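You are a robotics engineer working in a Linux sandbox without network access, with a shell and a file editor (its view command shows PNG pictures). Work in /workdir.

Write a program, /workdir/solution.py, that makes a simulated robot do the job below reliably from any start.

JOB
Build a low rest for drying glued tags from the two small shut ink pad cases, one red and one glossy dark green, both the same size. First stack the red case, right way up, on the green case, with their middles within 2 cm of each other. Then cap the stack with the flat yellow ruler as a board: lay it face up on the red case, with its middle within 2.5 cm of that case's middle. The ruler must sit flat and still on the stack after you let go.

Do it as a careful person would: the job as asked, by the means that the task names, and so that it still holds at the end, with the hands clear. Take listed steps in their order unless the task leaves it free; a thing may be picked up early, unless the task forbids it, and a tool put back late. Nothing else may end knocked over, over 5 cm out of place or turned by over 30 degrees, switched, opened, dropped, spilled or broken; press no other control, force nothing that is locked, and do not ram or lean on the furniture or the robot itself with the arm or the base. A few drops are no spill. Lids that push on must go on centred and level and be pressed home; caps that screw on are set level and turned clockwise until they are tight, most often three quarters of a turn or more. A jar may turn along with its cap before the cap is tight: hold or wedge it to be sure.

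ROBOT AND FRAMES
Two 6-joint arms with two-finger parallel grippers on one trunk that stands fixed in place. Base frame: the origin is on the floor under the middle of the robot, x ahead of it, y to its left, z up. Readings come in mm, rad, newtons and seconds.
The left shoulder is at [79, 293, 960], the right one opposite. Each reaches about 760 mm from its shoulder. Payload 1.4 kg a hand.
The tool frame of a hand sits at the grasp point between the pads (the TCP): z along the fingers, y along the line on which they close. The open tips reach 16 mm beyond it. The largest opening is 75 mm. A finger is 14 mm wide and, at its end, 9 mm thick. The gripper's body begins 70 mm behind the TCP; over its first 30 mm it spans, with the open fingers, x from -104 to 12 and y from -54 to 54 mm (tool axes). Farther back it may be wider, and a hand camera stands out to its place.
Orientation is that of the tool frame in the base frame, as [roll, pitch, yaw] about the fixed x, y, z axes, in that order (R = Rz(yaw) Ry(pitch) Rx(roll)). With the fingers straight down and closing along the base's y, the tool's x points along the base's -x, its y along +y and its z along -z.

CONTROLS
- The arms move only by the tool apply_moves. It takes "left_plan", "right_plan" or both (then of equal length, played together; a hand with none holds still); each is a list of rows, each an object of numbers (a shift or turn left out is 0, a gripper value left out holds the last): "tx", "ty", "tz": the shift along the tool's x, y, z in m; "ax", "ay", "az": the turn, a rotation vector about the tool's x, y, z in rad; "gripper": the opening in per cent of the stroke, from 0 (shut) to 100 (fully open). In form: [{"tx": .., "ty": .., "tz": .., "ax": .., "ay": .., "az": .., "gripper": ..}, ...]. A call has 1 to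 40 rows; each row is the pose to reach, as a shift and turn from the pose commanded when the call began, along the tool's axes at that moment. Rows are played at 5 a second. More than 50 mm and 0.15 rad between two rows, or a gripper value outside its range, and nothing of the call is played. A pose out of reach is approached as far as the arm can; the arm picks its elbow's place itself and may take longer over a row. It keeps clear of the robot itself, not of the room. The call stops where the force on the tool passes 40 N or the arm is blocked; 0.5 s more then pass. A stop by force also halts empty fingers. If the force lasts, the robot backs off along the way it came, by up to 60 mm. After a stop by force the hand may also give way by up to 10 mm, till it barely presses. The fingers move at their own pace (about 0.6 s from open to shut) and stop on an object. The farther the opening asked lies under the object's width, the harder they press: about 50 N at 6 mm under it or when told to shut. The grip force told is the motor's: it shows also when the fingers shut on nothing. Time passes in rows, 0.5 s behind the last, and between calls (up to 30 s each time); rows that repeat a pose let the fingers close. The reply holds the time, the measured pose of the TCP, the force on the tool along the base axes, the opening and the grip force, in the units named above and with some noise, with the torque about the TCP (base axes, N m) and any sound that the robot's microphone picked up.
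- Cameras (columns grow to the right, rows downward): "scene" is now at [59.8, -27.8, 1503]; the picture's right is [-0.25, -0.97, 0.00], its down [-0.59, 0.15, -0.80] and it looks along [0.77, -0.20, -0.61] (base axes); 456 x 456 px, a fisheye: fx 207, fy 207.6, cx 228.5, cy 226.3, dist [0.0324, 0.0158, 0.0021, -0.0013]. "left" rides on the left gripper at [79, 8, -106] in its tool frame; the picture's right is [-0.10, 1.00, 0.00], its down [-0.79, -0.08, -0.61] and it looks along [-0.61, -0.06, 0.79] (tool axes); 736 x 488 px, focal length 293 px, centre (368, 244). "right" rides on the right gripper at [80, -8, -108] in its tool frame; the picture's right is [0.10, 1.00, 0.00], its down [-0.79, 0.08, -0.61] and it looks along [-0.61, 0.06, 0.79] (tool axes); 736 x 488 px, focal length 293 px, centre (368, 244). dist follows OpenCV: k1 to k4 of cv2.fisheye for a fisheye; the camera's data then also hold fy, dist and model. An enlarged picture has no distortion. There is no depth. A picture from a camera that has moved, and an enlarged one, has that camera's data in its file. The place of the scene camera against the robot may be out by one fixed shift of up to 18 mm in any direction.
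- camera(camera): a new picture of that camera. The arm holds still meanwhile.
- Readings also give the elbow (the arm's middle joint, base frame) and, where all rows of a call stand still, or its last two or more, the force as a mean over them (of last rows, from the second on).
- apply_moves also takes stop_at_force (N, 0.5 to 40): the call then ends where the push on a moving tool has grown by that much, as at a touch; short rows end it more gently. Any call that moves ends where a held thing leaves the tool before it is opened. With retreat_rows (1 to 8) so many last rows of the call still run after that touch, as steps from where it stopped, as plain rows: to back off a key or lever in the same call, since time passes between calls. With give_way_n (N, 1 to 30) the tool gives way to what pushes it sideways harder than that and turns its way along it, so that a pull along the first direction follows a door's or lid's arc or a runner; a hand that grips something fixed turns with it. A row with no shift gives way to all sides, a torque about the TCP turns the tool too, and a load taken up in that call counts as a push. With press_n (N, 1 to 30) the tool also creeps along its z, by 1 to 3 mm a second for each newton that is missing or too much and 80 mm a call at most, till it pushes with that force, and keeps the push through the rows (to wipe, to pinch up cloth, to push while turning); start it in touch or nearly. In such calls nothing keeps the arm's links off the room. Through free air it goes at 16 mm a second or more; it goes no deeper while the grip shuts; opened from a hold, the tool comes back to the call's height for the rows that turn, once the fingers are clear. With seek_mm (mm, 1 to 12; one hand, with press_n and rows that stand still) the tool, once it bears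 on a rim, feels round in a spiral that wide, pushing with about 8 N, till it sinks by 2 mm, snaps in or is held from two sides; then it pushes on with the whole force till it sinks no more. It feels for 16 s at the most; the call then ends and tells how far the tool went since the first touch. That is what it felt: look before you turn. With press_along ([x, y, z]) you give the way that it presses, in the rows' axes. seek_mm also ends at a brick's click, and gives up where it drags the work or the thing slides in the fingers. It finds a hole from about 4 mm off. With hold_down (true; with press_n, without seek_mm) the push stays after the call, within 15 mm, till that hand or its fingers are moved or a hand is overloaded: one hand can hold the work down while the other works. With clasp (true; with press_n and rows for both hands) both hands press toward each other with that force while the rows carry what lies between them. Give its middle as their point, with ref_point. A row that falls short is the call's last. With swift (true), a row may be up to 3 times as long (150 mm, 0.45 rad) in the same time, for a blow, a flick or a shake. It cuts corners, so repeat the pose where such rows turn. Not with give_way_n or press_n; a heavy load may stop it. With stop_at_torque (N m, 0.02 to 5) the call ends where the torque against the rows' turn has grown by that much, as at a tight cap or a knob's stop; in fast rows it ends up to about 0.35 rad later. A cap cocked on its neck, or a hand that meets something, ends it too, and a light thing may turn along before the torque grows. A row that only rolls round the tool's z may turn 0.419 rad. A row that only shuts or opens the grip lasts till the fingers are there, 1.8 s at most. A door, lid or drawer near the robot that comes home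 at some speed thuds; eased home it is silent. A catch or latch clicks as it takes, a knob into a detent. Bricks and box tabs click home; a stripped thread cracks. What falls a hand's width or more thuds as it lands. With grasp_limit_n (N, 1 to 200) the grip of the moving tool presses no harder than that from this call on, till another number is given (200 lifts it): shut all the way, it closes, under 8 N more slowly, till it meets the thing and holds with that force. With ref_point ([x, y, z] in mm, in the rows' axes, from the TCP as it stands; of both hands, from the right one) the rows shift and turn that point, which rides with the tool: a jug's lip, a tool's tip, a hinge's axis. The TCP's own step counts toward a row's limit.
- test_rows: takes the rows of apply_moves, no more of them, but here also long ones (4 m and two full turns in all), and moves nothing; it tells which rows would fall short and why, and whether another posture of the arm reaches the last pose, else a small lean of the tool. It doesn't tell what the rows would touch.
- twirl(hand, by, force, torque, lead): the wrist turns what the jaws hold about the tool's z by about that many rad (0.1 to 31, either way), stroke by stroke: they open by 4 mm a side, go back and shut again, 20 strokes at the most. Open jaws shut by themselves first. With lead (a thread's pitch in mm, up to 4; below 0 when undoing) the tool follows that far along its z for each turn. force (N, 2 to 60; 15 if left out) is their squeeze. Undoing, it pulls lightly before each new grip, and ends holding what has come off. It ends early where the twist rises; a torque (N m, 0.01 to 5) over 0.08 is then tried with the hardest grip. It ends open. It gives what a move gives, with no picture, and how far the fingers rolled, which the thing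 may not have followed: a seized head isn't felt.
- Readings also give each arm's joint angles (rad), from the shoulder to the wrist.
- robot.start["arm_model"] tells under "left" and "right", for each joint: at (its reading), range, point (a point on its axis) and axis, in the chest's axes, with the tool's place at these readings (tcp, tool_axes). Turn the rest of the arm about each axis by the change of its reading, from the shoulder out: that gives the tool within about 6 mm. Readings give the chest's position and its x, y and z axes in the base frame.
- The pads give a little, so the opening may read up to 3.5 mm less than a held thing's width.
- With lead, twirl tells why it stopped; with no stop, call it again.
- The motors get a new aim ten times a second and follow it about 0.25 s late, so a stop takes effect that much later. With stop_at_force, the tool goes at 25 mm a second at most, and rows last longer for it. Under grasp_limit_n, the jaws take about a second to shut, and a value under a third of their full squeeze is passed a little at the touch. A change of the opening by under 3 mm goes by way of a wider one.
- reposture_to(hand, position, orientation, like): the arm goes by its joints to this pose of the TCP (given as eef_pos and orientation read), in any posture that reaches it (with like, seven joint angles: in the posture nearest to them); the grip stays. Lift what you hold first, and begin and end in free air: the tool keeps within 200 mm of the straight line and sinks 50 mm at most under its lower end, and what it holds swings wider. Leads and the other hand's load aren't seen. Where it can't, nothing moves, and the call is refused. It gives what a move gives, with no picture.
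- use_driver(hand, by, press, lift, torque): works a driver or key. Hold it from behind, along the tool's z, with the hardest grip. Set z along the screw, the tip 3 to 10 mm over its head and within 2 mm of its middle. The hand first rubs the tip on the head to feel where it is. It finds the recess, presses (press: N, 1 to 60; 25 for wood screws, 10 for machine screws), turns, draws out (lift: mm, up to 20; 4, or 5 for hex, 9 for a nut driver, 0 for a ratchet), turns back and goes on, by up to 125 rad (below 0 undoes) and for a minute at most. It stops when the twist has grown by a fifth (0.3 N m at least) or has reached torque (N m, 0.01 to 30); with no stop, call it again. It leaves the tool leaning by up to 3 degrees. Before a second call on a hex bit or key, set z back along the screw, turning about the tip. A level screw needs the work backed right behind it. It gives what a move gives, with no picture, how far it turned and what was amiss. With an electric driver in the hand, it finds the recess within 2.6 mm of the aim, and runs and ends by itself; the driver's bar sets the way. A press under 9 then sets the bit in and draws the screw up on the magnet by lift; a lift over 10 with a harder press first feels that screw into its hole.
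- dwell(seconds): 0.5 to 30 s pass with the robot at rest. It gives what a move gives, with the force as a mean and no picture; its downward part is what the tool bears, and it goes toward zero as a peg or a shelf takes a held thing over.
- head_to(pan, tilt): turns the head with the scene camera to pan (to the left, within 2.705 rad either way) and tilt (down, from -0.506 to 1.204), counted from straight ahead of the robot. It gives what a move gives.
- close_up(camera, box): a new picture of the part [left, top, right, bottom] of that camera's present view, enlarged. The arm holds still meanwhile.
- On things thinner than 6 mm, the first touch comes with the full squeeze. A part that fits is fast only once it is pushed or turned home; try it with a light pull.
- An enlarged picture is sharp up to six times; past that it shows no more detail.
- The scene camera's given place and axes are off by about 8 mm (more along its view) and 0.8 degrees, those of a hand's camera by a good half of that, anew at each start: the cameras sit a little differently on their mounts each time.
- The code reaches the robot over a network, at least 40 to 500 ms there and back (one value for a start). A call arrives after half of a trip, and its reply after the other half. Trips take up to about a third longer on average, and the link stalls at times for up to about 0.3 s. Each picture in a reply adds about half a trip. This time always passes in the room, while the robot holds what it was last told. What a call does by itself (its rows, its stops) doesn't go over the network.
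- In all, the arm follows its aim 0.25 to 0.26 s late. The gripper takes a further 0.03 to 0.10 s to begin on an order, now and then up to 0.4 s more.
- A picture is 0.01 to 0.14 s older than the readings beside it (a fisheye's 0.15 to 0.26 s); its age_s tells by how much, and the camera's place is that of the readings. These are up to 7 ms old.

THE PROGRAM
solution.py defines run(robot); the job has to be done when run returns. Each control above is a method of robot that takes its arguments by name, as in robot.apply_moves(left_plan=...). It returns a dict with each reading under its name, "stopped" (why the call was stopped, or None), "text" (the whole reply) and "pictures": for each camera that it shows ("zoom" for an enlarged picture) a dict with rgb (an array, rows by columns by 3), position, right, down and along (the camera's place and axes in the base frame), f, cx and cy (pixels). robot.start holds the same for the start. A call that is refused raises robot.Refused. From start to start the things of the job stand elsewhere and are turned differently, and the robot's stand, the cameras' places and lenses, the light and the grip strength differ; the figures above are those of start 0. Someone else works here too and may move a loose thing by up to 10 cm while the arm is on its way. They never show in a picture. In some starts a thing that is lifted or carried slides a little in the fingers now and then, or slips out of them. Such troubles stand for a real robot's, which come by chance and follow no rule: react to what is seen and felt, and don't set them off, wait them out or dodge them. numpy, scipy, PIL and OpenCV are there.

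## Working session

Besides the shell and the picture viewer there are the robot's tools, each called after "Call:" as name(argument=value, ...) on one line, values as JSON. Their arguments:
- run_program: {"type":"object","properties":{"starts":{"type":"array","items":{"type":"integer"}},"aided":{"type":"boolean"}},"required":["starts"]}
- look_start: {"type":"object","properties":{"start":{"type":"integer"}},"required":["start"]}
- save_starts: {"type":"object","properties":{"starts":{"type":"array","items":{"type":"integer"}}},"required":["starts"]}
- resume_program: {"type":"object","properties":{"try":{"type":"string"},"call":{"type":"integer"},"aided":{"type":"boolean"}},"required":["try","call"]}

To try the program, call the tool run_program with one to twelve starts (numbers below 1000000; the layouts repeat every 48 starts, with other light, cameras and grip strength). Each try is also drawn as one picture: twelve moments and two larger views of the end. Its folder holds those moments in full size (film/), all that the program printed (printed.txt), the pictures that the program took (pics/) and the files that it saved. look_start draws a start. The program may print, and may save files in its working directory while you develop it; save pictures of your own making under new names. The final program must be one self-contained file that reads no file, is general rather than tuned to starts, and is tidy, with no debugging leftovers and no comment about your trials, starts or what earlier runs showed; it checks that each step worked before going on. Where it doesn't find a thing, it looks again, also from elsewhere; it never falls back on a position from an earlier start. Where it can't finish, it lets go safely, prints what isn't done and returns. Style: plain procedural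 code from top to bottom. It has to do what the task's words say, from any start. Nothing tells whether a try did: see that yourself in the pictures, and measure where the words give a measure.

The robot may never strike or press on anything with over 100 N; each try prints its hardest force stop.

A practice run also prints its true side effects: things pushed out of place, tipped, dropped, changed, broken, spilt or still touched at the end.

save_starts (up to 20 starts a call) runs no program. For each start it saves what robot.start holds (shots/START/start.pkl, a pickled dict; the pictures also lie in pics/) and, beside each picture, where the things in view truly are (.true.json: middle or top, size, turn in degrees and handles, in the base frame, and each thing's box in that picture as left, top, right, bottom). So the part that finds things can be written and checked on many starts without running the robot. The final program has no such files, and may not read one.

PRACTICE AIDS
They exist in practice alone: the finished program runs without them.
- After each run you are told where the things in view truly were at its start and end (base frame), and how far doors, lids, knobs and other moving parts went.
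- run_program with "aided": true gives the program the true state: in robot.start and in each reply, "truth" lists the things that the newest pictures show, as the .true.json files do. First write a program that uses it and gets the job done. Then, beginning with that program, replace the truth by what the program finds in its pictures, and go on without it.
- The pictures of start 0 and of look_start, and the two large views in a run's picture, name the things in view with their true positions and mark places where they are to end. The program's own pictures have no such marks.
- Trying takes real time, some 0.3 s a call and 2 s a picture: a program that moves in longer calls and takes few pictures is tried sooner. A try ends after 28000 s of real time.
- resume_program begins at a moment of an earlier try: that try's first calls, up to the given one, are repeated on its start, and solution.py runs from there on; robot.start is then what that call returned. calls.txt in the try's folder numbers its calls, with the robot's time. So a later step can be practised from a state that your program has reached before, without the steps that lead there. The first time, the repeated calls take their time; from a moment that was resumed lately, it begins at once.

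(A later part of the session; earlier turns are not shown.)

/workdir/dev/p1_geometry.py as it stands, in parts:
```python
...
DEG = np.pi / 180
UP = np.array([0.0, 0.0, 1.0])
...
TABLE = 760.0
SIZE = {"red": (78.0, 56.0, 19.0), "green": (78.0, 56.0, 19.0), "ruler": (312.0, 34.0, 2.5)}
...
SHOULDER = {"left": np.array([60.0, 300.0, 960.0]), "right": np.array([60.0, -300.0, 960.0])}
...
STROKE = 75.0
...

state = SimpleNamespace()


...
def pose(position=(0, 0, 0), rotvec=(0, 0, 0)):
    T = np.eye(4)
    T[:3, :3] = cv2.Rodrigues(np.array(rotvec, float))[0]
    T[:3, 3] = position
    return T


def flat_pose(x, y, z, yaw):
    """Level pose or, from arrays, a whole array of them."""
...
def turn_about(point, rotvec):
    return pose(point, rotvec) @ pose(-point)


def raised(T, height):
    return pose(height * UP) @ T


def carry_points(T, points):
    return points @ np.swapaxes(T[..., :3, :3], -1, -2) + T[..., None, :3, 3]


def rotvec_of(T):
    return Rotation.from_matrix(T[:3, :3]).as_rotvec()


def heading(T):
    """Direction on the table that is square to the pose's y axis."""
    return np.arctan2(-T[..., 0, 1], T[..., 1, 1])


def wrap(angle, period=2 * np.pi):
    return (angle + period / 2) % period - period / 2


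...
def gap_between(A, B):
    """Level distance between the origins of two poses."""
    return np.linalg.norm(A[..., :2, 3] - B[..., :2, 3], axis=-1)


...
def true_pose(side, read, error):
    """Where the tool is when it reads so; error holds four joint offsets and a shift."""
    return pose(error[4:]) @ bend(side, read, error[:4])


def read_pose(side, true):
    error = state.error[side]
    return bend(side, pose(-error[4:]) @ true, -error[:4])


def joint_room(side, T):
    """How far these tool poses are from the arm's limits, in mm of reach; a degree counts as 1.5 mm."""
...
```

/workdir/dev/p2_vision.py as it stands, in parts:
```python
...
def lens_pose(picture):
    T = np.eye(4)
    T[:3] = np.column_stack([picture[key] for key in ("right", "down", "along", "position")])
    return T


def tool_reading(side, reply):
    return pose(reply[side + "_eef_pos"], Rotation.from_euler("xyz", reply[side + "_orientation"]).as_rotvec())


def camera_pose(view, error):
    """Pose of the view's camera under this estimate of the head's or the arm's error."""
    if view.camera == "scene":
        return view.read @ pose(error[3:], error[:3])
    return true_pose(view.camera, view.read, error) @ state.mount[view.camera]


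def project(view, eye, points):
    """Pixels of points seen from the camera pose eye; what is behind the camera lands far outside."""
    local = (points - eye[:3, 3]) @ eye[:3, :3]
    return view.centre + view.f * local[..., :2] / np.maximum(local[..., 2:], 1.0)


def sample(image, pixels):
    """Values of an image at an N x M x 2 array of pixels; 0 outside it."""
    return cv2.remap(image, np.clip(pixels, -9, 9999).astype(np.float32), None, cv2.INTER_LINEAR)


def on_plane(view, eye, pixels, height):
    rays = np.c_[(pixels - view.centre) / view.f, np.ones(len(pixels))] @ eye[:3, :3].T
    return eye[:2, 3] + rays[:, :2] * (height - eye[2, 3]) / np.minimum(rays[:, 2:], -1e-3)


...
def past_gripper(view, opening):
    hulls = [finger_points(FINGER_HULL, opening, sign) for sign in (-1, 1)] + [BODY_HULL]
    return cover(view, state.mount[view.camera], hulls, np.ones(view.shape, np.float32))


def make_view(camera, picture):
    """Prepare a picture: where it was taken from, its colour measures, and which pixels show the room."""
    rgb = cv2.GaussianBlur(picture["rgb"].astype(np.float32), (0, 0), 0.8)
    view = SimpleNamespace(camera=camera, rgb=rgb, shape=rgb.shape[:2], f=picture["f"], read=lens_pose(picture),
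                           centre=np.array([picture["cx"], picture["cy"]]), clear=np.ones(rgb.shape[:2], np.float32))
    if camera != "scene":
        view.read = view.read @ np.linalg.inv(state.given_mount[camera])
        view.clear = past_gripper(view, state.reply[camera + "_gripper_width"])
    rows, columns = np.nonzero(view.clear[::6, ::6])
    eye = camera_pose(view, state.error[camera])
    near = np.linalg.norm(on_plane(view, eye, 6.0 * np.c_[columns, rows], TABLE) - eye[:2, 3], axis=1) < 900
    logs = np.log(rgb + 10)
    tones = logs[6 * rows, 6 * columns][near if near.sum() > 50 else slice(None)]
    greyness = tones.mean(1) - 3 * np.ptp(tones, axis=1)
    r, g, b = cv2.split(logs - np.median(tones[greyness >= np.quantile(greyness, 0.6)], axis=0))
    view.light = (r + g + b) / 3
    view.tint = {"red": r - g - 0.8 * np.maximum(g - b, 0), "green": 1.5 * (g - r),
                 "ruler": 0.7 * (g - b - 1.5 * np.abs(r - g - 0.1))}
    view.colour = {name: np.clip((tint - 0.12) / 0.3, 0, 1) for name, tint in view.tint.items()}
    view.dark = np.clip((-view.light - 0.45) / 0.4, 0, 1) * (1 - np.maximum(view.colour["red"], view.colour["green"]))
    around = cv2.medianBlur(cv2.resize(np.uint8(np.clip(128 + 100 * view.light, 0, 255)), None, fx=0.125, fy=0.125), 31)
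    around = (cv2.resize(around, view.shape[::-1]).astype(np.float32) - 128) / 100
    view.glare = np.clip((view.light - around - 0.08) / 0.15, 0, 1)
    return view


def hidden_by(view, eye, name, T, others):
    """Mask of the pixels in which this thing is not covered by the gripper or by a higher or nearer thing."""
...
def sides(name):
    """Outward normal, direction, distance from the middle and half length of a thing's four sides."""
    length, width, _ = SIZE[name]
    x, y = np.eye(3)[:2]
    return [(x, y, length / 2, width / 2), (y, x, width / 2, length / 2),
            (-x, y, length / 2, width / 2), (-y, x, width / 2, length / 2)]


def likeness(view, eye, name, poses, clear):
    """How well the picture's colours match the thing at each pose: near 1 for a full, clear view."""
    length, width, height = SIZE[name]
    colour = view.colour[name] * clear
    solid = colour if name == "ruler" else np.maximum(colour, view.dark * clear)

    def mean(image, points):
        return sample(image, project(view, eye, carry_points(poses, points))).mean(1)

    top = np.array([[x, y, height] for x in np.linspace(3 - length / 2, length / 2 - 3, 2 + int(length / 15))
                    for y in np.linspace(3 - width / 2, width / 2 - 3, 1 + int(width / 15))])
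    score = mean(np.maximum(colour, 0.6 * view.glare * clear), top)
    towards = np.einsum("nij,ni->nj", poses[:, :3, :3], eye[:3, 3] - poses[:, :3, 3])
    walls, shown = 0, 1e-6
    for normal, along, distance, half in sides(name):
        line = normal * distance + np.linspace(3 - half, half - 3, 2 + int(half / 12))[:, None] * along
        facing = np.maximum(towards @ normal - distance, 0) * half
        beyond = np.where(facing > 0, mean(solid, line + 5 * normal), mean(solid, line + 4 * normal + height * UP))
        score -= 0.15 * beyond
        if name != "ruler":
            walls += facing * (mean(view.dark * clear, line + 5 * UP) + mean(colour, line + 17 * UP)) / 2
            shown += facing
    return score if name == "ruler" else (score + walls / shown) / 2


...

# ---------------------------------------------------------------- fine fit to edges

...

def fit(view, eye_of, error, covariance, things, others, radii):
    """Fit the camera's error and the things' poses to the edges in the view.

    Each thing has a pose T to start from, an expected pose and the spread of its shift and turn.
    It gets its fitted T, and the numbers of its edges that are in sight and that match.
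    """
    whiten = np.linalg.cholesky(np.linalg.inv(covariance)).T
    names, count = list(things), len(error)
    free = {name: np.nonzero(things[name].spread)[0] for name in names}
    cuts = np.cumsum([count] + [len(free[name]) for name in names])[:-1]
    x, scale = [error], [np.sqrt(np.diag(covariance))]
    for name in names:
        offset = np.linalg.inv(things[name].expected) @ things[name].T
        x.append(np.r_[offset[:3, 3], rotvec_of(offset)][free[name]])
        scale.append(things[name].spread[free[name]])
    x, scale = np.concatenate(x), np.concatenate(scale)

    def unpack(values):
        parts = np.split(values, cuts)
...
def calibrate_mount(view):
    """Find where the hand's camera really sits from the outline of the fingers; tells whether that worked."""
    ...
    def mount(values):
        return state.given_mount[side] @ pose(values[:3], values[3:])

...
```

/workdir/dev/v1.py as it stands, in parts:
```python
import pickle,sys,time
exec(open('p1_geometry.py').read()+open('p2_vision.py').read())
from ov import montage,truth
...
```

View /workdir/pics/a.png

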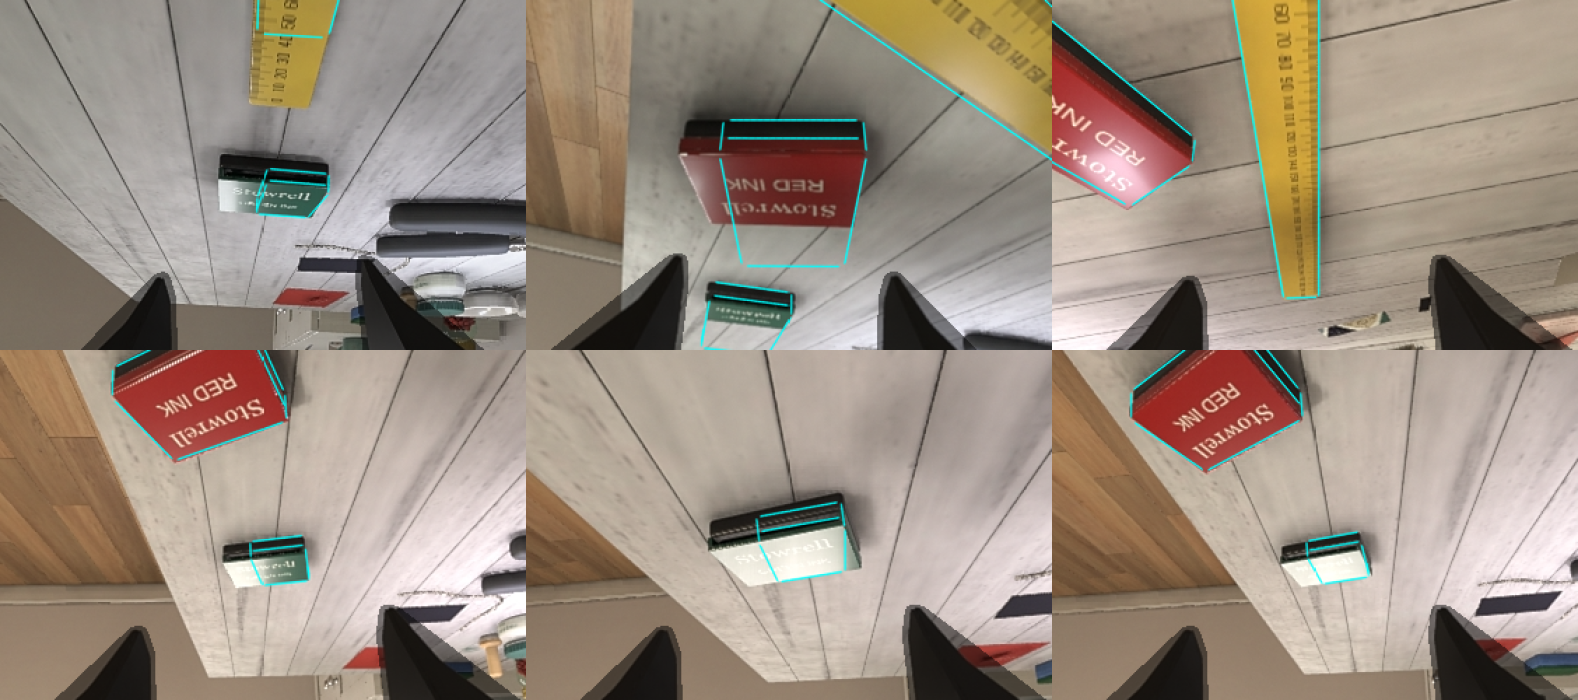

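```bash
cd /workdir/dev; python3 - <<'E'
s=open('p2_vision.py').read()
a=s.index('def likeness');b=s.index('# ---------------------------------------------------------------- fine fit')
s=s[:a]+'''def top_points(name):
    length, width, height = SIZE[name]
    return np.array([[x, y, height] for x in np.linspace(3 - length / 2, length / 2 - 3, 2 + int(length / 15))
                     for y in np.linspace(3 - width / 2, width / 2 - 3, 1 + int(width / 15))])


def likeness(view, eye, name, poses, clear):
    """How well the picture's colours match the thing at each pose: near 1 for a full, clear view."""
    colour, dark = view.colour[name] * clear, view.dark * clear
    face = np.minimum(colour + 0.7 * view.glare * clear, 1)
    solid = face if name == "ruler" else np.maximum(face, dark)

    def mean(image, points):
        return sample(image, project(view, eye, carry_points(poses, points))).mean(1)

    score = mean(face, top_points(name))
    towards = np.einsum("nij,ni->nj", poses[:, :3, :3], eye[:3, 3] - poses[:, :3, 3])
    walls, shown = 0, 1e-6
    for normal, along, distance, half in sides(name):
        line = normal * distance + np.linspace(3 - half, half - 3, 2 + int(half / 12))[:, None] * along
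        facing = np.maximum(towards @ normal - distance, 0) * half
        score -= 0.2 * np.where(facing > 0, mean(solid, line + 5 * normal), mean(solid, line + 4 * normal + SIZE[name][2] * UP))
        if name != "ruler":
            past_ends = normal * distance + np.outer([-half - 5, half + 5], along) + 5 * UP
            walls += facing * (0.6 * mean(dark, line + 5 * UP) + 0.4 * mean(colour, line + 16 * UP) - 0.2 * mean(dark, past_ends))
            shown += facing
    return score if name == "ruler" else (score + walls / shown) / 2


def climb(view, eye, name, clear, start, reach, steps):
    """The likest level pose within reach (along, across, turn) of start, and its likeness."""
    best, reach = start, np.array(reach, float)
    for _ in range(3):
        along, across, turn = (grid.ravel() for grid in np.meshgrid(*map(np.linspace, -reach, reach, steps)))
        poses = best @ flat_pose(along, across, 0, turn)
        scores = likeness(view, eye, name, poses, clear) - 1e-4 * gap_between(poses, start)
        best = poses[scores.argmax()]
        reach, steps = 1.5 * reach / (np.array(steps) - 1), (5, 5, 5)
    return scores.max(), best


def search(view, eye, name, level, clear, near=None):
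    """Likely poses of a thing that lies level at this height, near a pose or anywhere in reach; best first."""
    mask = cv2.morphologyEx(np.uint8(view.colour[name] * clear > 0.5), cv2.MORPH_CLOSE, np.ones((5, 5), np.uint8))
    _, labels, stats, _ = cv2.connectedComponentsWithStats(mask)
    found, blobs = [], 0
    for label in 1 + np.argsort(-stats[1:, cv2.CC_STAT_AREA])[:25]:
        points = on_plane(view, eye, np.argwhere(labels == label)[:, ::-1], level + SIZE[name][2])
        middle = np.median(points, axis=0)
        if near is None:
            wanted = blobs < 8 and min(np.linalg.norm(middle - shoulder[:2]) for shoulder in SHOULDER.values()) < 860
        else:
            wanted = blobs < 2 and np.linalg.norm(middle - near[:2, 3]) < 150 + SIZE[name][0] / 2
        if not wanted or len(points) < 12:
            continue
        blobs += 1
        if name == "ruler":
            axis = np.linalg.eigh(np.cov(points.T))[1][:, 1]
            start = flat_pose(*middle, level, np.arctan2(axis[1], axis[0]))
            found.append(climb(view, eye, name, clear, start, (140, 15, 6 * DEG), (29, 7, 7)))
        else:
            for yaw in (0, 60 * DEG, 120 * DEG):
                found.append(climb(view, eye, name, clear, flat_pose(*middle, level, yaw), (40, 40, 24 * DEG), (11, 11, 5)))
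    return sorted(found, key=lambda item: -item[0])


'''+s[b:]
s=s.replace('view.glare = np.clip((view.light - around - 0.08) / 0.15, 0, 1)','view.glare = np.clip((view.light - around - 0.06) / 0.12, 0, 1)')
s+='''
# ---------------------------------------------------------------- finding things

def lying(T, expected, spread=(5.0, 1.2 * DEG)):
    """A level thing to be fitted, starting at T, that was last seen at expected."""
    if abs(wrap(heading(T) - heading(expected))) > np.pi / 2:
        T = T @ flat_pose(0, 0, 0, np.pi)
    return SimpleNamespace(T=T, expected=expected, spread=np.array([spread[0], spread[0], 0, 0, 0, spread[1]]))


def merit(view, eye, name, thing, others):
    """Rating of a fitted thing by its edges and by the colours of what shows of it: 0 if it isn't there."""
    clear = hidden_by(view, eye, name, thing.T, others)
    shown = sample(clear, project(view, eye, carry_points(thing.T, top_points(name)))[None]).mean()
    colours = likeness(view, eye, name, thing.T[None], clear)[0] / max(shown, 0.3)
    if thing.matched < max(3, 0.6 * thing.in_sight) or colours < 0.4:
        return 0.0
    return (thing.matched / thing.in_sight + min(colours, 1)) / 2


def all_poses(view):
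    """Where the things are believed to be as the view was taken."""
    poses = dict(state.things)
    if state.held:
        side = state.held.side
        read = view.read if view.camera == side else tool_reading(side, state.reply)
        poses[state.held.name] = true_pose(side, read, state.error[side]) @ state.held.T
    return poses


def locate(view, name, level=None, guesses=None):
    """Find a thing in the view, and correct the camera's pose by it and by the other things in sight.

    Without guesses it is sought where it was last seen and then round about. Tells whether it was found.
    """
    camera, others = view.camera, all_poses(view)
    error, covariance = state.error[camera], state.covariance[camera]
    last = others.pop(name, None)

    def eye_of(values):
        return camera_pose(view, values)

    def candidates():
        if guesses is not None:
            yield from (lying(T, T, (30.0, 15 * DEG)) for T in guesses)
            return
        eye = eye_of(error)
        clear = hidden_by(view, eye, name, last, others)
        reach, steps = ((40, 30, 9 * DEG), (9, 13, 9)) if name == "ruler" else ((30, 30, 9 * DEG), (9, 9, 3))
        yield lying(climb(view, eye, name, clear, last, reach, steps)[1], last)
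        yield from (lying(T, last) for score, T in search(view, eye, name, last[2, 3], clear, last)[:3] if score > 0.2)

    best = SimpleNamespace(merit=0.0)
    for thing in candidates():
        thing.error, _ = fit(view, eye_of, error, error, covariance, {name: thing}, others, (10, 5, 3))
        thing.merit = merit(view, eye_of(thing.error), name, thing, others)
        if thing.merit > best.merit:
            best = thing
        if best.merit > 0.85:
            break
    if not best.merit:
        return False

    things, eye = {name: best}, eye_of(best.error)
    others[name] = best.T
    for key, T in state.things.items():
        if key != name:
            score, start = climb(view, eye, key, hidden_by(view, eye, key, T, others), T, (15, 15, 4 * DEG), (7, 7, 5))
            if score > 0.45:
                things[key] = lying(start, T)
    start = best.error
    while True:
        new_error, new_covariance = fit(view, eye_of, start, error, covariance, things, others, (5, 3))
        poor = [key for key in things if not merit(view, eye_of(new_error), key, things[key], others)]
        if not poor:
            break
        if poor == [name] and len(things) == 1:
            return False
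        things = {key: thing for key, thing in things.items() if key == name or key not in poor and name not in poor}
    state.error[camera], state.covariance[camera] = new_error, new_covariance
    state.things.update({key: thing.T for key, thing in things.items()})
    return True

'''
s=s.replace('locate(view, name, level=None, guesses=None)','locate(view, name, guesses=None)')
s=s.replace('def fit(view, eye_of, error, covariance, things, others, radii):','def fit(view, eye_of, start, error, covariance, things, others, radii):').replace('x, scale = [error], [np.sqrt','x, scale = [start], [np.sqrt')
s=s.replace('''    """Fit the camera's error and the things' poses to the edges in the view.

    Each thing has a pose T to start from, an expected pose and the spread of its shift and turn.
''','''    """Fit the camera's error and the things' poses to the edges in the view.

    The error begins at start and is expected at error, within covariance; its new estimate and
    covariance are returned. Each thing has a pose T to begin at, an expected pose and a spread.
''')
open('p2_vision.py','w').write(s)
E
cat > p3_motion.py <<'E'

# ---------------------------------------------------------------- moving

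def hand(side):
    """Best estimate of the tool's true pose."""
    return true_pose(side, tool_reading(side, state.reply), state.error[side])


def path(side, start, goal, step):
    """Poses from start to goal; the hand swings round the way that the wrist can follow."""
    arm = [np.arctan2(*(T[1::-1, 3] - SHOULDER[side][1::-1])) for T in (start, goal)]
    swing = wrap(heading(goal) - arm[1]) - wrap(heading(start) - arm[0]) + arm[1] - arm[0]
    lean = rotvec_of(np.linalg.inv(start) @ pose(rotvec=-swing * UP) @ goal)
    shift = goal[:3, 3] - start[:3, 3]
    count = 1 + int(max(np.linalg.norm(shift) / step, (abs(swing) + np.linalg.norm(lean)) / (step / 300)))
    return [pose(t * shift) @ turn_about(start[:3, 3], t * swing * UP) @ start @ pose(rotvec=t * lean)
            for t in np.arange(1, count + 1) / count]


def play(side, aims, opening=None, **options):
    """Command the arm through these poses, given as it reads them; tells whether it ran to the end."""
    for first in range(0, len(aims), 20):
        rows, back = [], np.linalg.inv(state.aim[side])
        for aim in aims[first:first + 20]:
            step = back @ aim
            rows.append(dict(zip(("tx", "ty", "tz", "ax", "ay", "az"), np.r_[step[:3, 3] / 1000, rotvec_of(step)].tolist())))
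            if opening is not None:
                rows[-1]["gripper"] = float(np.clip(100 * opening / STROKE, 0, 100))
        state.reply = state.robot.apply_moves(**{side + "_plan": rows}, **options)
        if state.reply["stopped"]:
            state.aim[side] = tool_reading(side, state.reply)
            return False
        state.aim[side] = aim
    return True


def move(side, *goals, step=35.0, opening=None):
    """Move the tool through these true poses."""
    aims = [state.aim[side]]
    for goal in goals:
        aims += path(side, aims[-1], read_pose(side, goal), step)
    return play(side, aims[1:] + aims[-1:], opening)


def miss(side, goal):
    """Shift and turn, in base axes, that the tool still has to make."""
    now = hand(side)
    return goal[:3, 3] - now[:3, 3], rotvec_of(goal @ np.linalg.inv(now))


def push_aim(side, shift, turn=(0, 0, 0), step=12.0):
    """Shift and turn the commanded pose from where it is."""
    aim = state.aim[side]
    aims = path(side, aim, pose(shift) @ turn_about(aim[:3, 3], turn) @ aim, step)
    return play(side, aims + aims[-1:])


def settle(side, goal, within=1.0, tries=6):
    """Bring the tool to a nearby goal; joint friction leaves it short, so the aim is led on until it is there."""
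    for _ in range(tries):
        shift, turn = miss(side, goal)
        if np.linalg.norm(shift) < within and np.linalg.norm(turn) < 0.6 * within * DEG:
            return True
        if not push_aim(side, shift, turn):
            return False
    return np.linalg.norm(miss(side, goal)[0]) < 2 * within + 1


def set_opening(side, opening, rows=5):
    play(side, [state.aim[side]] * rows, opening)
    return state.reply[side + "_gripper_width"]


def hand_pose(x, y, z, yaw, tilt):
    """Tool poses whose fingers close level and lean from straight down by tilt, pointing toward yaw."""
    tilt = np.asarray(tilt, float)
    lean = np.zeros(tilt.shape + (4, 4))
    lean[..., 0, 0] = lean[..., 2, 2] = -np.cos(tilt)
    lean[..., 0, 2], lean[..., 2, 0] = np.sin(tilt), -np.sin(tilt)
    lean[..., 1, 1] = lean[..., 3, 3] = 1
    return flat_pose(x, y, z, yaw) @ lean


def park(side):
    """Take the hand up and to its side, out of the head camera's view of the table."""
    now = hand(side)
    rest = hand_pose(290, np.sign(SHOULDER[side][1]) * 450, TABLE + 250, np.sign(SHOULDER[side][1]) * 0.3, 0.1)
    clear = now @ pose((0, 0, -max(TABLE + 130 - now[2, 3], 0) / max(-now[2, 2], 0.7)))
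    if np.linalg.norm(rest[:3, 3] - now[:3, 3]) > 25:
        move(side, clear, rest, step=40.0, opening=None if state.held and state.held.side == side else STROKE)


# ---------------------------------------------------------------- looking

def hand_view(side):
    view = make_view(side, state.robot.camera(camera=side)["pictures"][side])
    if not state.calibrated[side] and state.reply[side + "_gripper_width"] > STROKE - 5:
        state.calibrated[side] = calibrate_mount(view)
        view.clear = past_gripper(view, state.reply[side + "_gripper_width"])
    away = np.linalg.inv(state.last_view[side]) @ view.read
    change = min(0.1 + np.linalg.norm(away[:3, 3]) / 300 + np.linalg.norm(rotvec_of(away)), 1.0)
    state.covariance[side] = state.covariance[side] + change * np.diag(ARM_DRIFT ** 2)
    state.last_view[side] = view.read
    return view


def head_view(point, half):
    """An enlarged picture of the head camera round a point; half is half its width in the camera's pixels."""
    picture = state.head_picture
    x, y, z = (np.linalg.inv(lens_pose(picture)) @ np.r_[point, 1])[:3]
    angle = np.arctan2(np.hypot(x, y), z)
    angle *= np.polyval([*picture.get("dist", [])[::-1], 1], angle ** 2)
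    pixel = [picture["cx"], picture["cy"]] + picture["f"] * angle * np.array([x, y]) / max(np.hypot(x, y), 1e-6)
    pixel = np.clip(pixel, half, np.array(picture["rgb"].shape[1::-1]) - half)
    box = [int(value) for value in (*(pixel - half), *(pixel + half))]
    state.covariance["scene"] = state.covariance["scene"] + np.diag((0.1 * HEAD_SPREAD) ** 2)
    return make_view("scene", state.robot.close_up(camera="scene", box=box)["pictures"]["zoom"])


def turn_head(pan, tilt):
    state.reply = state.robot.head_to(pan=pan, tilt=tilt)
    state.head_picture = state.robot.camera(camera="scene")["pictures"]["scene"]


def find_anywhere(view, name, level=TABLE):
    """Seek a thing in the whole of a wide view of the head camera, and check each likely place close up."""
    state.things.pop(name, None)
    eye = camera_pose(view, state.error["scene"])
    found = [T for score, T in search(view, eye, name, level, view.clear) if score > 0.3]
    for _ in range(3):
        if found:
            here = [T for T in found if gap_between(T, found[0]) < 50]
            found = [T for T in found if gap_between(T, here[0]) >= 50]
            if locate(head_view(here[0][:3, 3], 48 if name == "ruler" else 38), name, here):
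                return True
    return False


def begin(robot):
    start = robot.start
    state.robot, state.reply, state.things, state.held = robot, start, {}, None
    state.aim = {side: tool_reading(side, start) for side in SHOULDER}
    state.last_view = dict(state.aim)
    state.given_mount = {side: np.linalg.inv(state.aim[side]) @ lens_pose(start["pictures"][side]) for side in SHOULDER}
    state.mount = dict(state.given_mount)
    state.calibrated = {side: False for side in SHOULDER}
    state.error = {"scene": np.zeros(6), "left": np.zeros(7), "right": np.zeros(7)}
    state.covariance = {key: np.diag((HEAD_SPREAD if key == "scene" else ARM_SPREAD) ** 2) for key in state.error}

E
python3 - <<'E'
s=open('/workdir/dev/p1_geometry.py').read()
s=s.replace('''
state = SimpleNamespace()''','''
# Expected errors: of the head camera's axes and place; of an arm's joint offsets and place, and their drift.
HEAD_SPREAD = np.array([0.7 * DEG, 0.7 * DEG, 0.7 * DEG, 10.0, 10.0, 14.0])
ARM_SPREAD = np.array([1.0 * DEG, 3.5 * DEG, 3.0 * DEG, 4.5 * DEG, 14.0, 14.0, 10.0])
ARM_DRIFT = np.array([0.2 * DEG, 0.5 * DEG, 0.5 * DEG, 0.5 * DEG, 2.5, 2.5, 2.5])

state = SimpleNamespace()''')
open('/workdir/dev/p1_geometry.py','w').write(s)
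E
cat > dbg.py <<'E'

# ---- development harness
import pickle as _pk, time as _time
np.set_printoptions(suppress=True,linewidth=200,precision=1)
_LOG=[];_NOTES=[]
def note(*a): _NOTES.append(f'[{len(_LOG)-1}] '+' '.join(f'{x:.2f}' if isinstance(x,float) else str(x) for x in a))
class _Rec:
    def __init__(s,r): s.r=r;s.start=r.start;s.Refused=r.Refused;_LOG.append(('start',{},r.start))
    def __getattr__(s,n):
        def f(**k):
            r=getattr(s.r,n)(**k);_LOG.append((n,k,r))
            if n=='apply_moves' and r['stopped']: note('STOPPED',r['stopped'])
            return r
        return f
_SNAP=[]
_locate=locate
def locate(view,name,guesses=None):
    old=dict(state.things);t=_time.time();ok=_locate(view,name,guesses);e=state.error[view.camera]
    k=max(i for i,l in enumerate(_LOG) if l[2].get('pictures'))
    mv=''
    if ok and name in old: d=np.linalg.inv(old[name])@state.things[name];mv=f'moved {d[:2,3]} {heading(d)/DEG:.1f}'
    note('look',view.camera,name,ok,(f'{state.things[name][:3,3]} {heading(state.things[name])/DEG:.0f}' if ok else ''),mv,'err',e[:-3]/DEG,e[-3:],'%.1fs'%(_time.time()-t))
    _SNAP.append((k,name,ok,camera_pose(view,e),all_poses(view)))
    return ok
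_run=run
def run(robot):
    try: _run(_Rec(robot))
    finally:
        if not getattr(robot,'replay',0): _pk.dump(_LOG,open('log.pkl','wb'))
        _pk.dump(_SNAP,open('snap.pkl','wb'));open('notes.txt','w').write('\n'.join(_NOTES)+'\n')
E
cat > e4.py <<'E'
def run(robot):
    begin(robot)
    park('left');park('right');turn_head(0.0,0.95)
    wide=head_view([560,0,TABLE],85)
    for n in SIZE: find_anywhere(wide,n)
    for side,name,sgn in(('left','ruler',1),('right','red',1)):
        T=state.things[name];arm=np.arctan2(*(T[1::-1,3]-SHOULDER[side][1::-1]))
        move(side,hand_pose(*(T[:2,3]-30*np.array([np.cos(arm),np.sin(arm)])),TABLE+150,arm,0.1))
        locate(hand_view(side),name);note('mount',state.calibrated[side],(np.linalg.inv(state.given_mount[side])@state.mount[side])[:3,3])
        spot=state.things['red'][:2,3]+(np.array([-100,110]) if side=='left' else np.array([20,-100]))
        az=-0.9 if side=='left' else 0.8
        set_opening(side,40)
        for tilt in(0,15,30,45):
            G=hand_pose(*spot,TABLE+16*np.cos(tilt*DEG)+7*np.sin(tilt*DEG),az,tilt*DEG)
            if joint_room(side,G)<4: note('skip',tilt);continue
            move(side,raised(G,45));locate(hand_view(side),'red' if side=='left' else 'green')
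            move(side,raised(G,8),step=15);settle(side,raised(G,8));locate(hand_view(side),'red' if side=='left' else 'green')
            for i in range(10):
                push_aim(side,-2.0*UP);sh,tu=miss(side,G)
                note(side,tilt,'aim',true_pose(side,state.aim[side],state.error[side])[2,3]-G[2,3],'miss',sh,G[:3,:3].T@tu/DEG,state.reply[side+'_contact_force'])
            locate(hand_view(side),'red' if side=='left' else 'green');note('after',miss(side,G)[0],G[:3,:3].T@miss(side,G)[1]/DEG)
            move(side,raised(G,45))
        park(side)
E
cat > mk.sh <<'E'
#!/bin/bash
cd /workdir/dev; cat p1_geometry.py p2_vision.py p3_motion.py "$@" > ../solution.py
E
chmod +x mk.sh; ./mk.sh e4.py dbg.py
```

```text
(no output)
```

Call:
run_program(starts=[1])

```text
start 1: the program crashed; ended at 12 s after 10 calls; force stops 0; side effects: none; picture: runs/007_start1/film.png
truly, at the start (base frame, mm): ink pad middle [441.0, -57.0, 768.0], turned -96.0 degrees; ink pad middle [580.0, -112.0, 768.0], turned 173.0 degrees; ruler middle [503.0, 141.0, 761.0], turned -54.0 degrees; red ink pad lid middle [439.0, -56.0, 778.0], turned to -0.0 degrees (shut 0.0, open 150.0); green ink pad lid middle [580.0, -110.0, 778.0], turned to -0.0 degrees (shut 0.0, open 150.0); card scrap middle [445.0, 325.0, 760.0], turned -31.0 degrees; black card strip middle [564.0, 246.0, 760.0]; gift tag middle [336.0, 435.0, 760.0], turned 53.0 degrees; patterned paper strip middle [637.0, 210.0, 761.0]; gift tag middle [276.0, 488.0, 760.0], turned 40.0 degrees; journal card middle [421.0, 506.0, 760.0], turned -49.0 degrees
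truly, at the end (base frame, mm): ink pad middle [441.0, -57.0, 768.0], turned -96.0 degrees; ink pad middle [580.0, -112.0, 768.0], turned 173.0 degrees; ruler middle [503.0, 141.0, 761.0], turned -54.0 degrees; black card strip middle [564.0, 246.0, 760.0]; card scrap middle [445.0, 325.0, 760.0], turned -31.0 degrees; patterned paper strip middle [637.0, 210.0, 761.0]; red ink pad lid middle [439.0, -56.0, 778.0], turned to -0.0 degrees (shut 0.0, open 150.0); white chenille tie middle [663.0, 348.0, 763.0]; green ink pad lid middle [580.0, -110.0, 778.0], turned to -0.0 degrees (shut 0.0, open 150.0); white chenille tie middle [690.0, 358.0, 777.0]; gift tag middle [336.0, 435.0, 760.0], turned 53.0 degrees; finished flipbook cover middle [703.0, 358.0, 772.0], turned to -0.0 degrees (shut 0.0, open 160.0); corner rounder middle [541.0, 463.0, 783.0], turned -45.0 degrees; finished flipbook middle [713.0, 352.0, 768.0], turned -45.0 degrees; finished flipbook flap middle [730.0, 346.0, 770.0], turned to -0.0 degrees (shut -8.0, open 150.0); white chenille tie middle [748.0, 370.0, 771.0]
truly, parts that move: red ink pad lid turns from 0 (shut) to 150 (open) degrees: -0 at the start, -0 to -0 on the way, -0 at the end; green ink pad lid turns from 0 (shut) to 150 (open) degrees: -0 at the start, -0 to -0 on the way, -0 at the end; corner rounder lever turns from 0 (shut) to 16 (open) degrees: -0 at the start, -0 to -0 on the way, -0 at the end; finished flipbook cover turns from 0 (shut) to 160 (open) degrees: -0 at the start, -0 to -0 on the way, -0 at the end; finished flipbook flap turns from -8 (shut) to 150 (open) degrees: -0 at the start, -0 to -0 on the way, -0 at the end
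Traceback (most recent call last):
  File "solution.py", line 779, in run
    try: _run(_Rec(robot))
         ~~~~^^^^^^^^^^^^^
  File "solution.py", line 739, in run
    spot=state.things['red'][:2,3]+(np.array([-100,110]) if side=='left' else np.array([20,-100]))
         ~~~~~~~~~~~~^^^^^^^
KeyError: 'red'
```

```bash
cd /workdir; ls; ls dev; cat dev/mk.sh; cat dev/p1_geometry.py
```

```text
dev
pics
runs
shots
solution.py
start0
summ.py
ba.pkl
ba.py
ba2.py
base.py
dbg.py
e1.py
e2.py
e3.py
e4.py
ef.py
em.py
fit_005_start0.pkl
fit_005_start12.pkl
fm.pkl
fm.py
fm2.py
ims.pkl
kin.py
mk.sh
ov.py
p1_geometry.py
p2_vision.py
p3_motion.py
reach.py
t.py
v1.py
#!/bin/bash
cd /workdir/dev; cat p1_geometry.py p2_vision.py p3_motion.py "$@" > ../solution.py
"""Stack the red ink pad case on the green one, then cap the stack with the ruler.

Lengths are in mm and angles in rad. A pose is a 4 x 4 matrix in the base frame. A thing's
frame lies in the middle of its underside, with x along its length.
"""
from types import SimpleNamespace

import cv2
import numpy as np
from scipy.optimize import least_squares
from scipy.spatial.transform import Rotation

DEG = np.pi / 180
UP = np.array([0.0, 0.0, 1.0])

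# The workplace.
TABLE = 760.0
SIZE = {"red": (78.0, 56.0, 19.0), "green": (78.0, 56.0, 19.0), "ruler": (312.0, 34.0, 2.5)}
LID_RIM = 11.0  # height at which a case's dark base ends and its coloured lid begins

# The robot.
SHOULDER = {"left": np.array([60.0, 300.0, 960.0]), "right": np.array([60.0, -300.0, 960.0])}
SHOULDER_OUT, UPPER_ARM, FOREARM, ELBOW_BEND, WRIST_LINK = 20.0, 264.0, 252.3, 0.2403, 74.0
WRIST_IN_TOOL = np.array([-44.0, 0.0, -166.4])
STROKE = 75.0
# Finger geometry in tool axes, with y counted outward from the pad.
FINGER_EDGES = np.array([  # two ends of a visible edge, and the way into the finger
    [[6.1, 0.2, 12.1], [-2.1, 0.0, 11.4], [0, 1, 0]],
    [[-6.6, -0.1, 8.3], [-25.4, 0.5, -13.0], [0, 1, 0]],
    [[7.5, 3.2, 9.5], [7.5, 7.3, -13.1], [0, -1, 0]],
    [[7.7, 8.3, -17.4], [7.7, 14.8, -32.9], [0, -1, 0]]])
FINGER_HULL = np.array([[7, 0, 12], [-3, 0, 12], [7, 3, 11], [8, 8, -15], [8, 31, -70],
                        [8, 0, -70], [-25, 0, -13], [-66, 0, -70]], float)
BODY_HULL = np.array([[x, y, z] for x in (-104, -18) for y in (-54, 54) for z in (-68, -100)], float)

# Expected errors: of the head camera's axes and place; of an arm's joint offsets and place, and their drift.
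HEAD_SPREAD = np.array([0.7 * DEG, 0.7 * DEG, 0.7 * DEG, 10.0, 10.0, 14.0])
ARM_SPREAD = np.array([1.0 * DEG, 3.5 * DEG, 3.0 * DEG, 4.5 * DEG, 14.0, 14.0, 10.0])
ARM_DRIFT = np.array([0.2 * DEG, 0.5 * DEG, 0.5 * DEG, 0.5 * DEG, 2.5, 2.5, 2.5])

state = SimpleNamespace()


# ---------------------------------------------------------------- geometry

def pose(position=(0, 0, 0), rotvec=(0, 0, 0)):
    T = np.eye(4)
    T[:3, :3] = cv2.Rodrigues(np.array(rotvec, float))[0]
    T[:3, 3] = position
    return T


def flat_pose(x, y, z, yaw):
    """Level pose or, from arrays, a whole array of them."""
    x, y, z, yaw = np.broadcast_arrays(x, y, z, yaw)
    T = np.zeros(x.shape + (4, 4))
    T[..., 0, 0] = T[..., 1, 1] = np.cos(yaw)
    T[..., 1, 0], T[..., 0, 1] = np.sin(yaw), -np.sin(yaw)
    T[..., 2, 2] = T[..., 3, 3] = 1
    T[..., 0, 3], T[..., 1, 3], T[..., 2, 3] = x, y, z
    return T


def turn_about(point, rotvec):
    return pose(point, rotvec) @ pose(-point)


def raised(T, height):
    return pose(height * UP) @ T


def carry_points(T, points):
    return points @ np.swapaxes(T[..., :3, :3], -1, -2) + T[..., None, :3, 3]


def rotvec_of(T):
    return Rotation.from_matrix(T[:3, :3]).as_rotvec()


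def heading(T):
    """Direction on the table that is square to the pose's y axis."""
    return np.arctan2(-T[..., 0, 1], T[..., 1, 1])


def wrap(angle, period=2 * np.pi):
    return (angle + period / 2) % period - period / 2


def corners(name):
    length, width, height = SIZE[name]
    return np.array([[i * length / 2, j * width / 2, k * height] for i in (-1, 1) for j in (-1, 1) for k in (0, 1)])


def gap_between(A, B):
    """Level distance between the origins of two poses."""
    return np.linalg.norm(A[..., :2, 3] - B[..., :2, 3], axis=-1)


# ---------------------------------------------------------------- arm model

def wrist_axes(side, T):
    """Wrist centre, outward direction of the arm, and the wrist's pitch and yaw axes."""
    centre = T[..., :3, :3] @ WRIST_IN_TOOL + T[..., :3, 3]
    out = (centre - SHOULDER[side]) * [1, 1, 0]
    out /= np.linalg.norm(out, axis=-1, keepdims=True)
    pitch_axis = np.cross(UP, out)
    yaw_axis = np.cross(pitch_axis, T[..., :3, 2])
    return centre, out, pitch_axis, yaw_axis / np.linalg.norm(yaw_axis, axis=-1, keepdims=True)


def bend(side, T, angles):
    """The tool's pose after turning the shoulder's yaw and the three wrist joints by these angles."""
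    centre, _, pitch_axis, yaw_axis = wrist_axes(side, T)
    hinge = centre - WRIST_LINK * np.cross(yaw_axis, pitch_axis)
    return (turn_about(SHOULDER[side], angles[0] * UP) @ turn_about(hinge, angles[1] * pitch_axis)
            @ turn_about(centre, angles[2] * yaw_axis) @ turn_about(centre, angles[3] * T[:3, 2]) @ T)


def true_pose(side, read, error):
    """Where the tool is when it reads so; error holds four joint offsets and a shift."""
    return pose(error[4:]) @ bend(side, read, error[:4])


def read_pose(side, true):
    error = state.error[side]
    return bend(side, pose(-error[4:]) @ true, -error[:4])


def joint_room(side, T):
    """How far these tool poses are from the arm's limits, in mm of reach; a degree counts as 1.5 mm."""
    error = state.error[side]
    centre, out, pitch_axis, yaw_axis = wrist_axes(side, pose(-error[4:]) @ T)
    x_axis, z_axis = T[..., :3, 0], T[..., :3, 2]
    pitch = np.arctan2((z_axis * out).sum(-1), z_axis[..., 2]) % (2 * np.pi)
    yaw = np.arcsin(np.clip((z_axis * pitch_axis).sum(-1), -1, 1))
    roll = np.arctan2((np.cross(yaw_axis, x_axis) * z_axis).sum(-1), (yaw_axis * x_axis).sum(-1))
    arm = centre - SHOULDER[side]
    ahead = (arm * out).sum(-1) - SHOULDER_OUT - WRIST_LINK * np.sin(pitch)
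    above = arm[..., 2] - WRIST_LINK * np.cos(pitch)
    span = np.hypot(ahead, above)
    elbow = np.arccos(np.clip((span ** 2 - UPPER_ARM ** 2 - FOREARM ** 2) / (2 * UPPER_ARM * FOREARM), -1, 1))
    lift = np.arctan2(ahead, above) - np.arctan2(FOREARM * np.sin(elbow), UPPER_ARM + FOREARM * np.cos(elbow))
    angles = np.minimum.reduce([1.536 - abs(pitch - lift - elbow - ELBOW_BEND - error[1]),
                                1.35 - abs(yaw + error[2]), 2.059 - abs(roll - error[3])])
    return np.minimum.reduce([UPPER_ARM + FOREARM - span, ahead - 120, 1.5 * angles / DEG])
```

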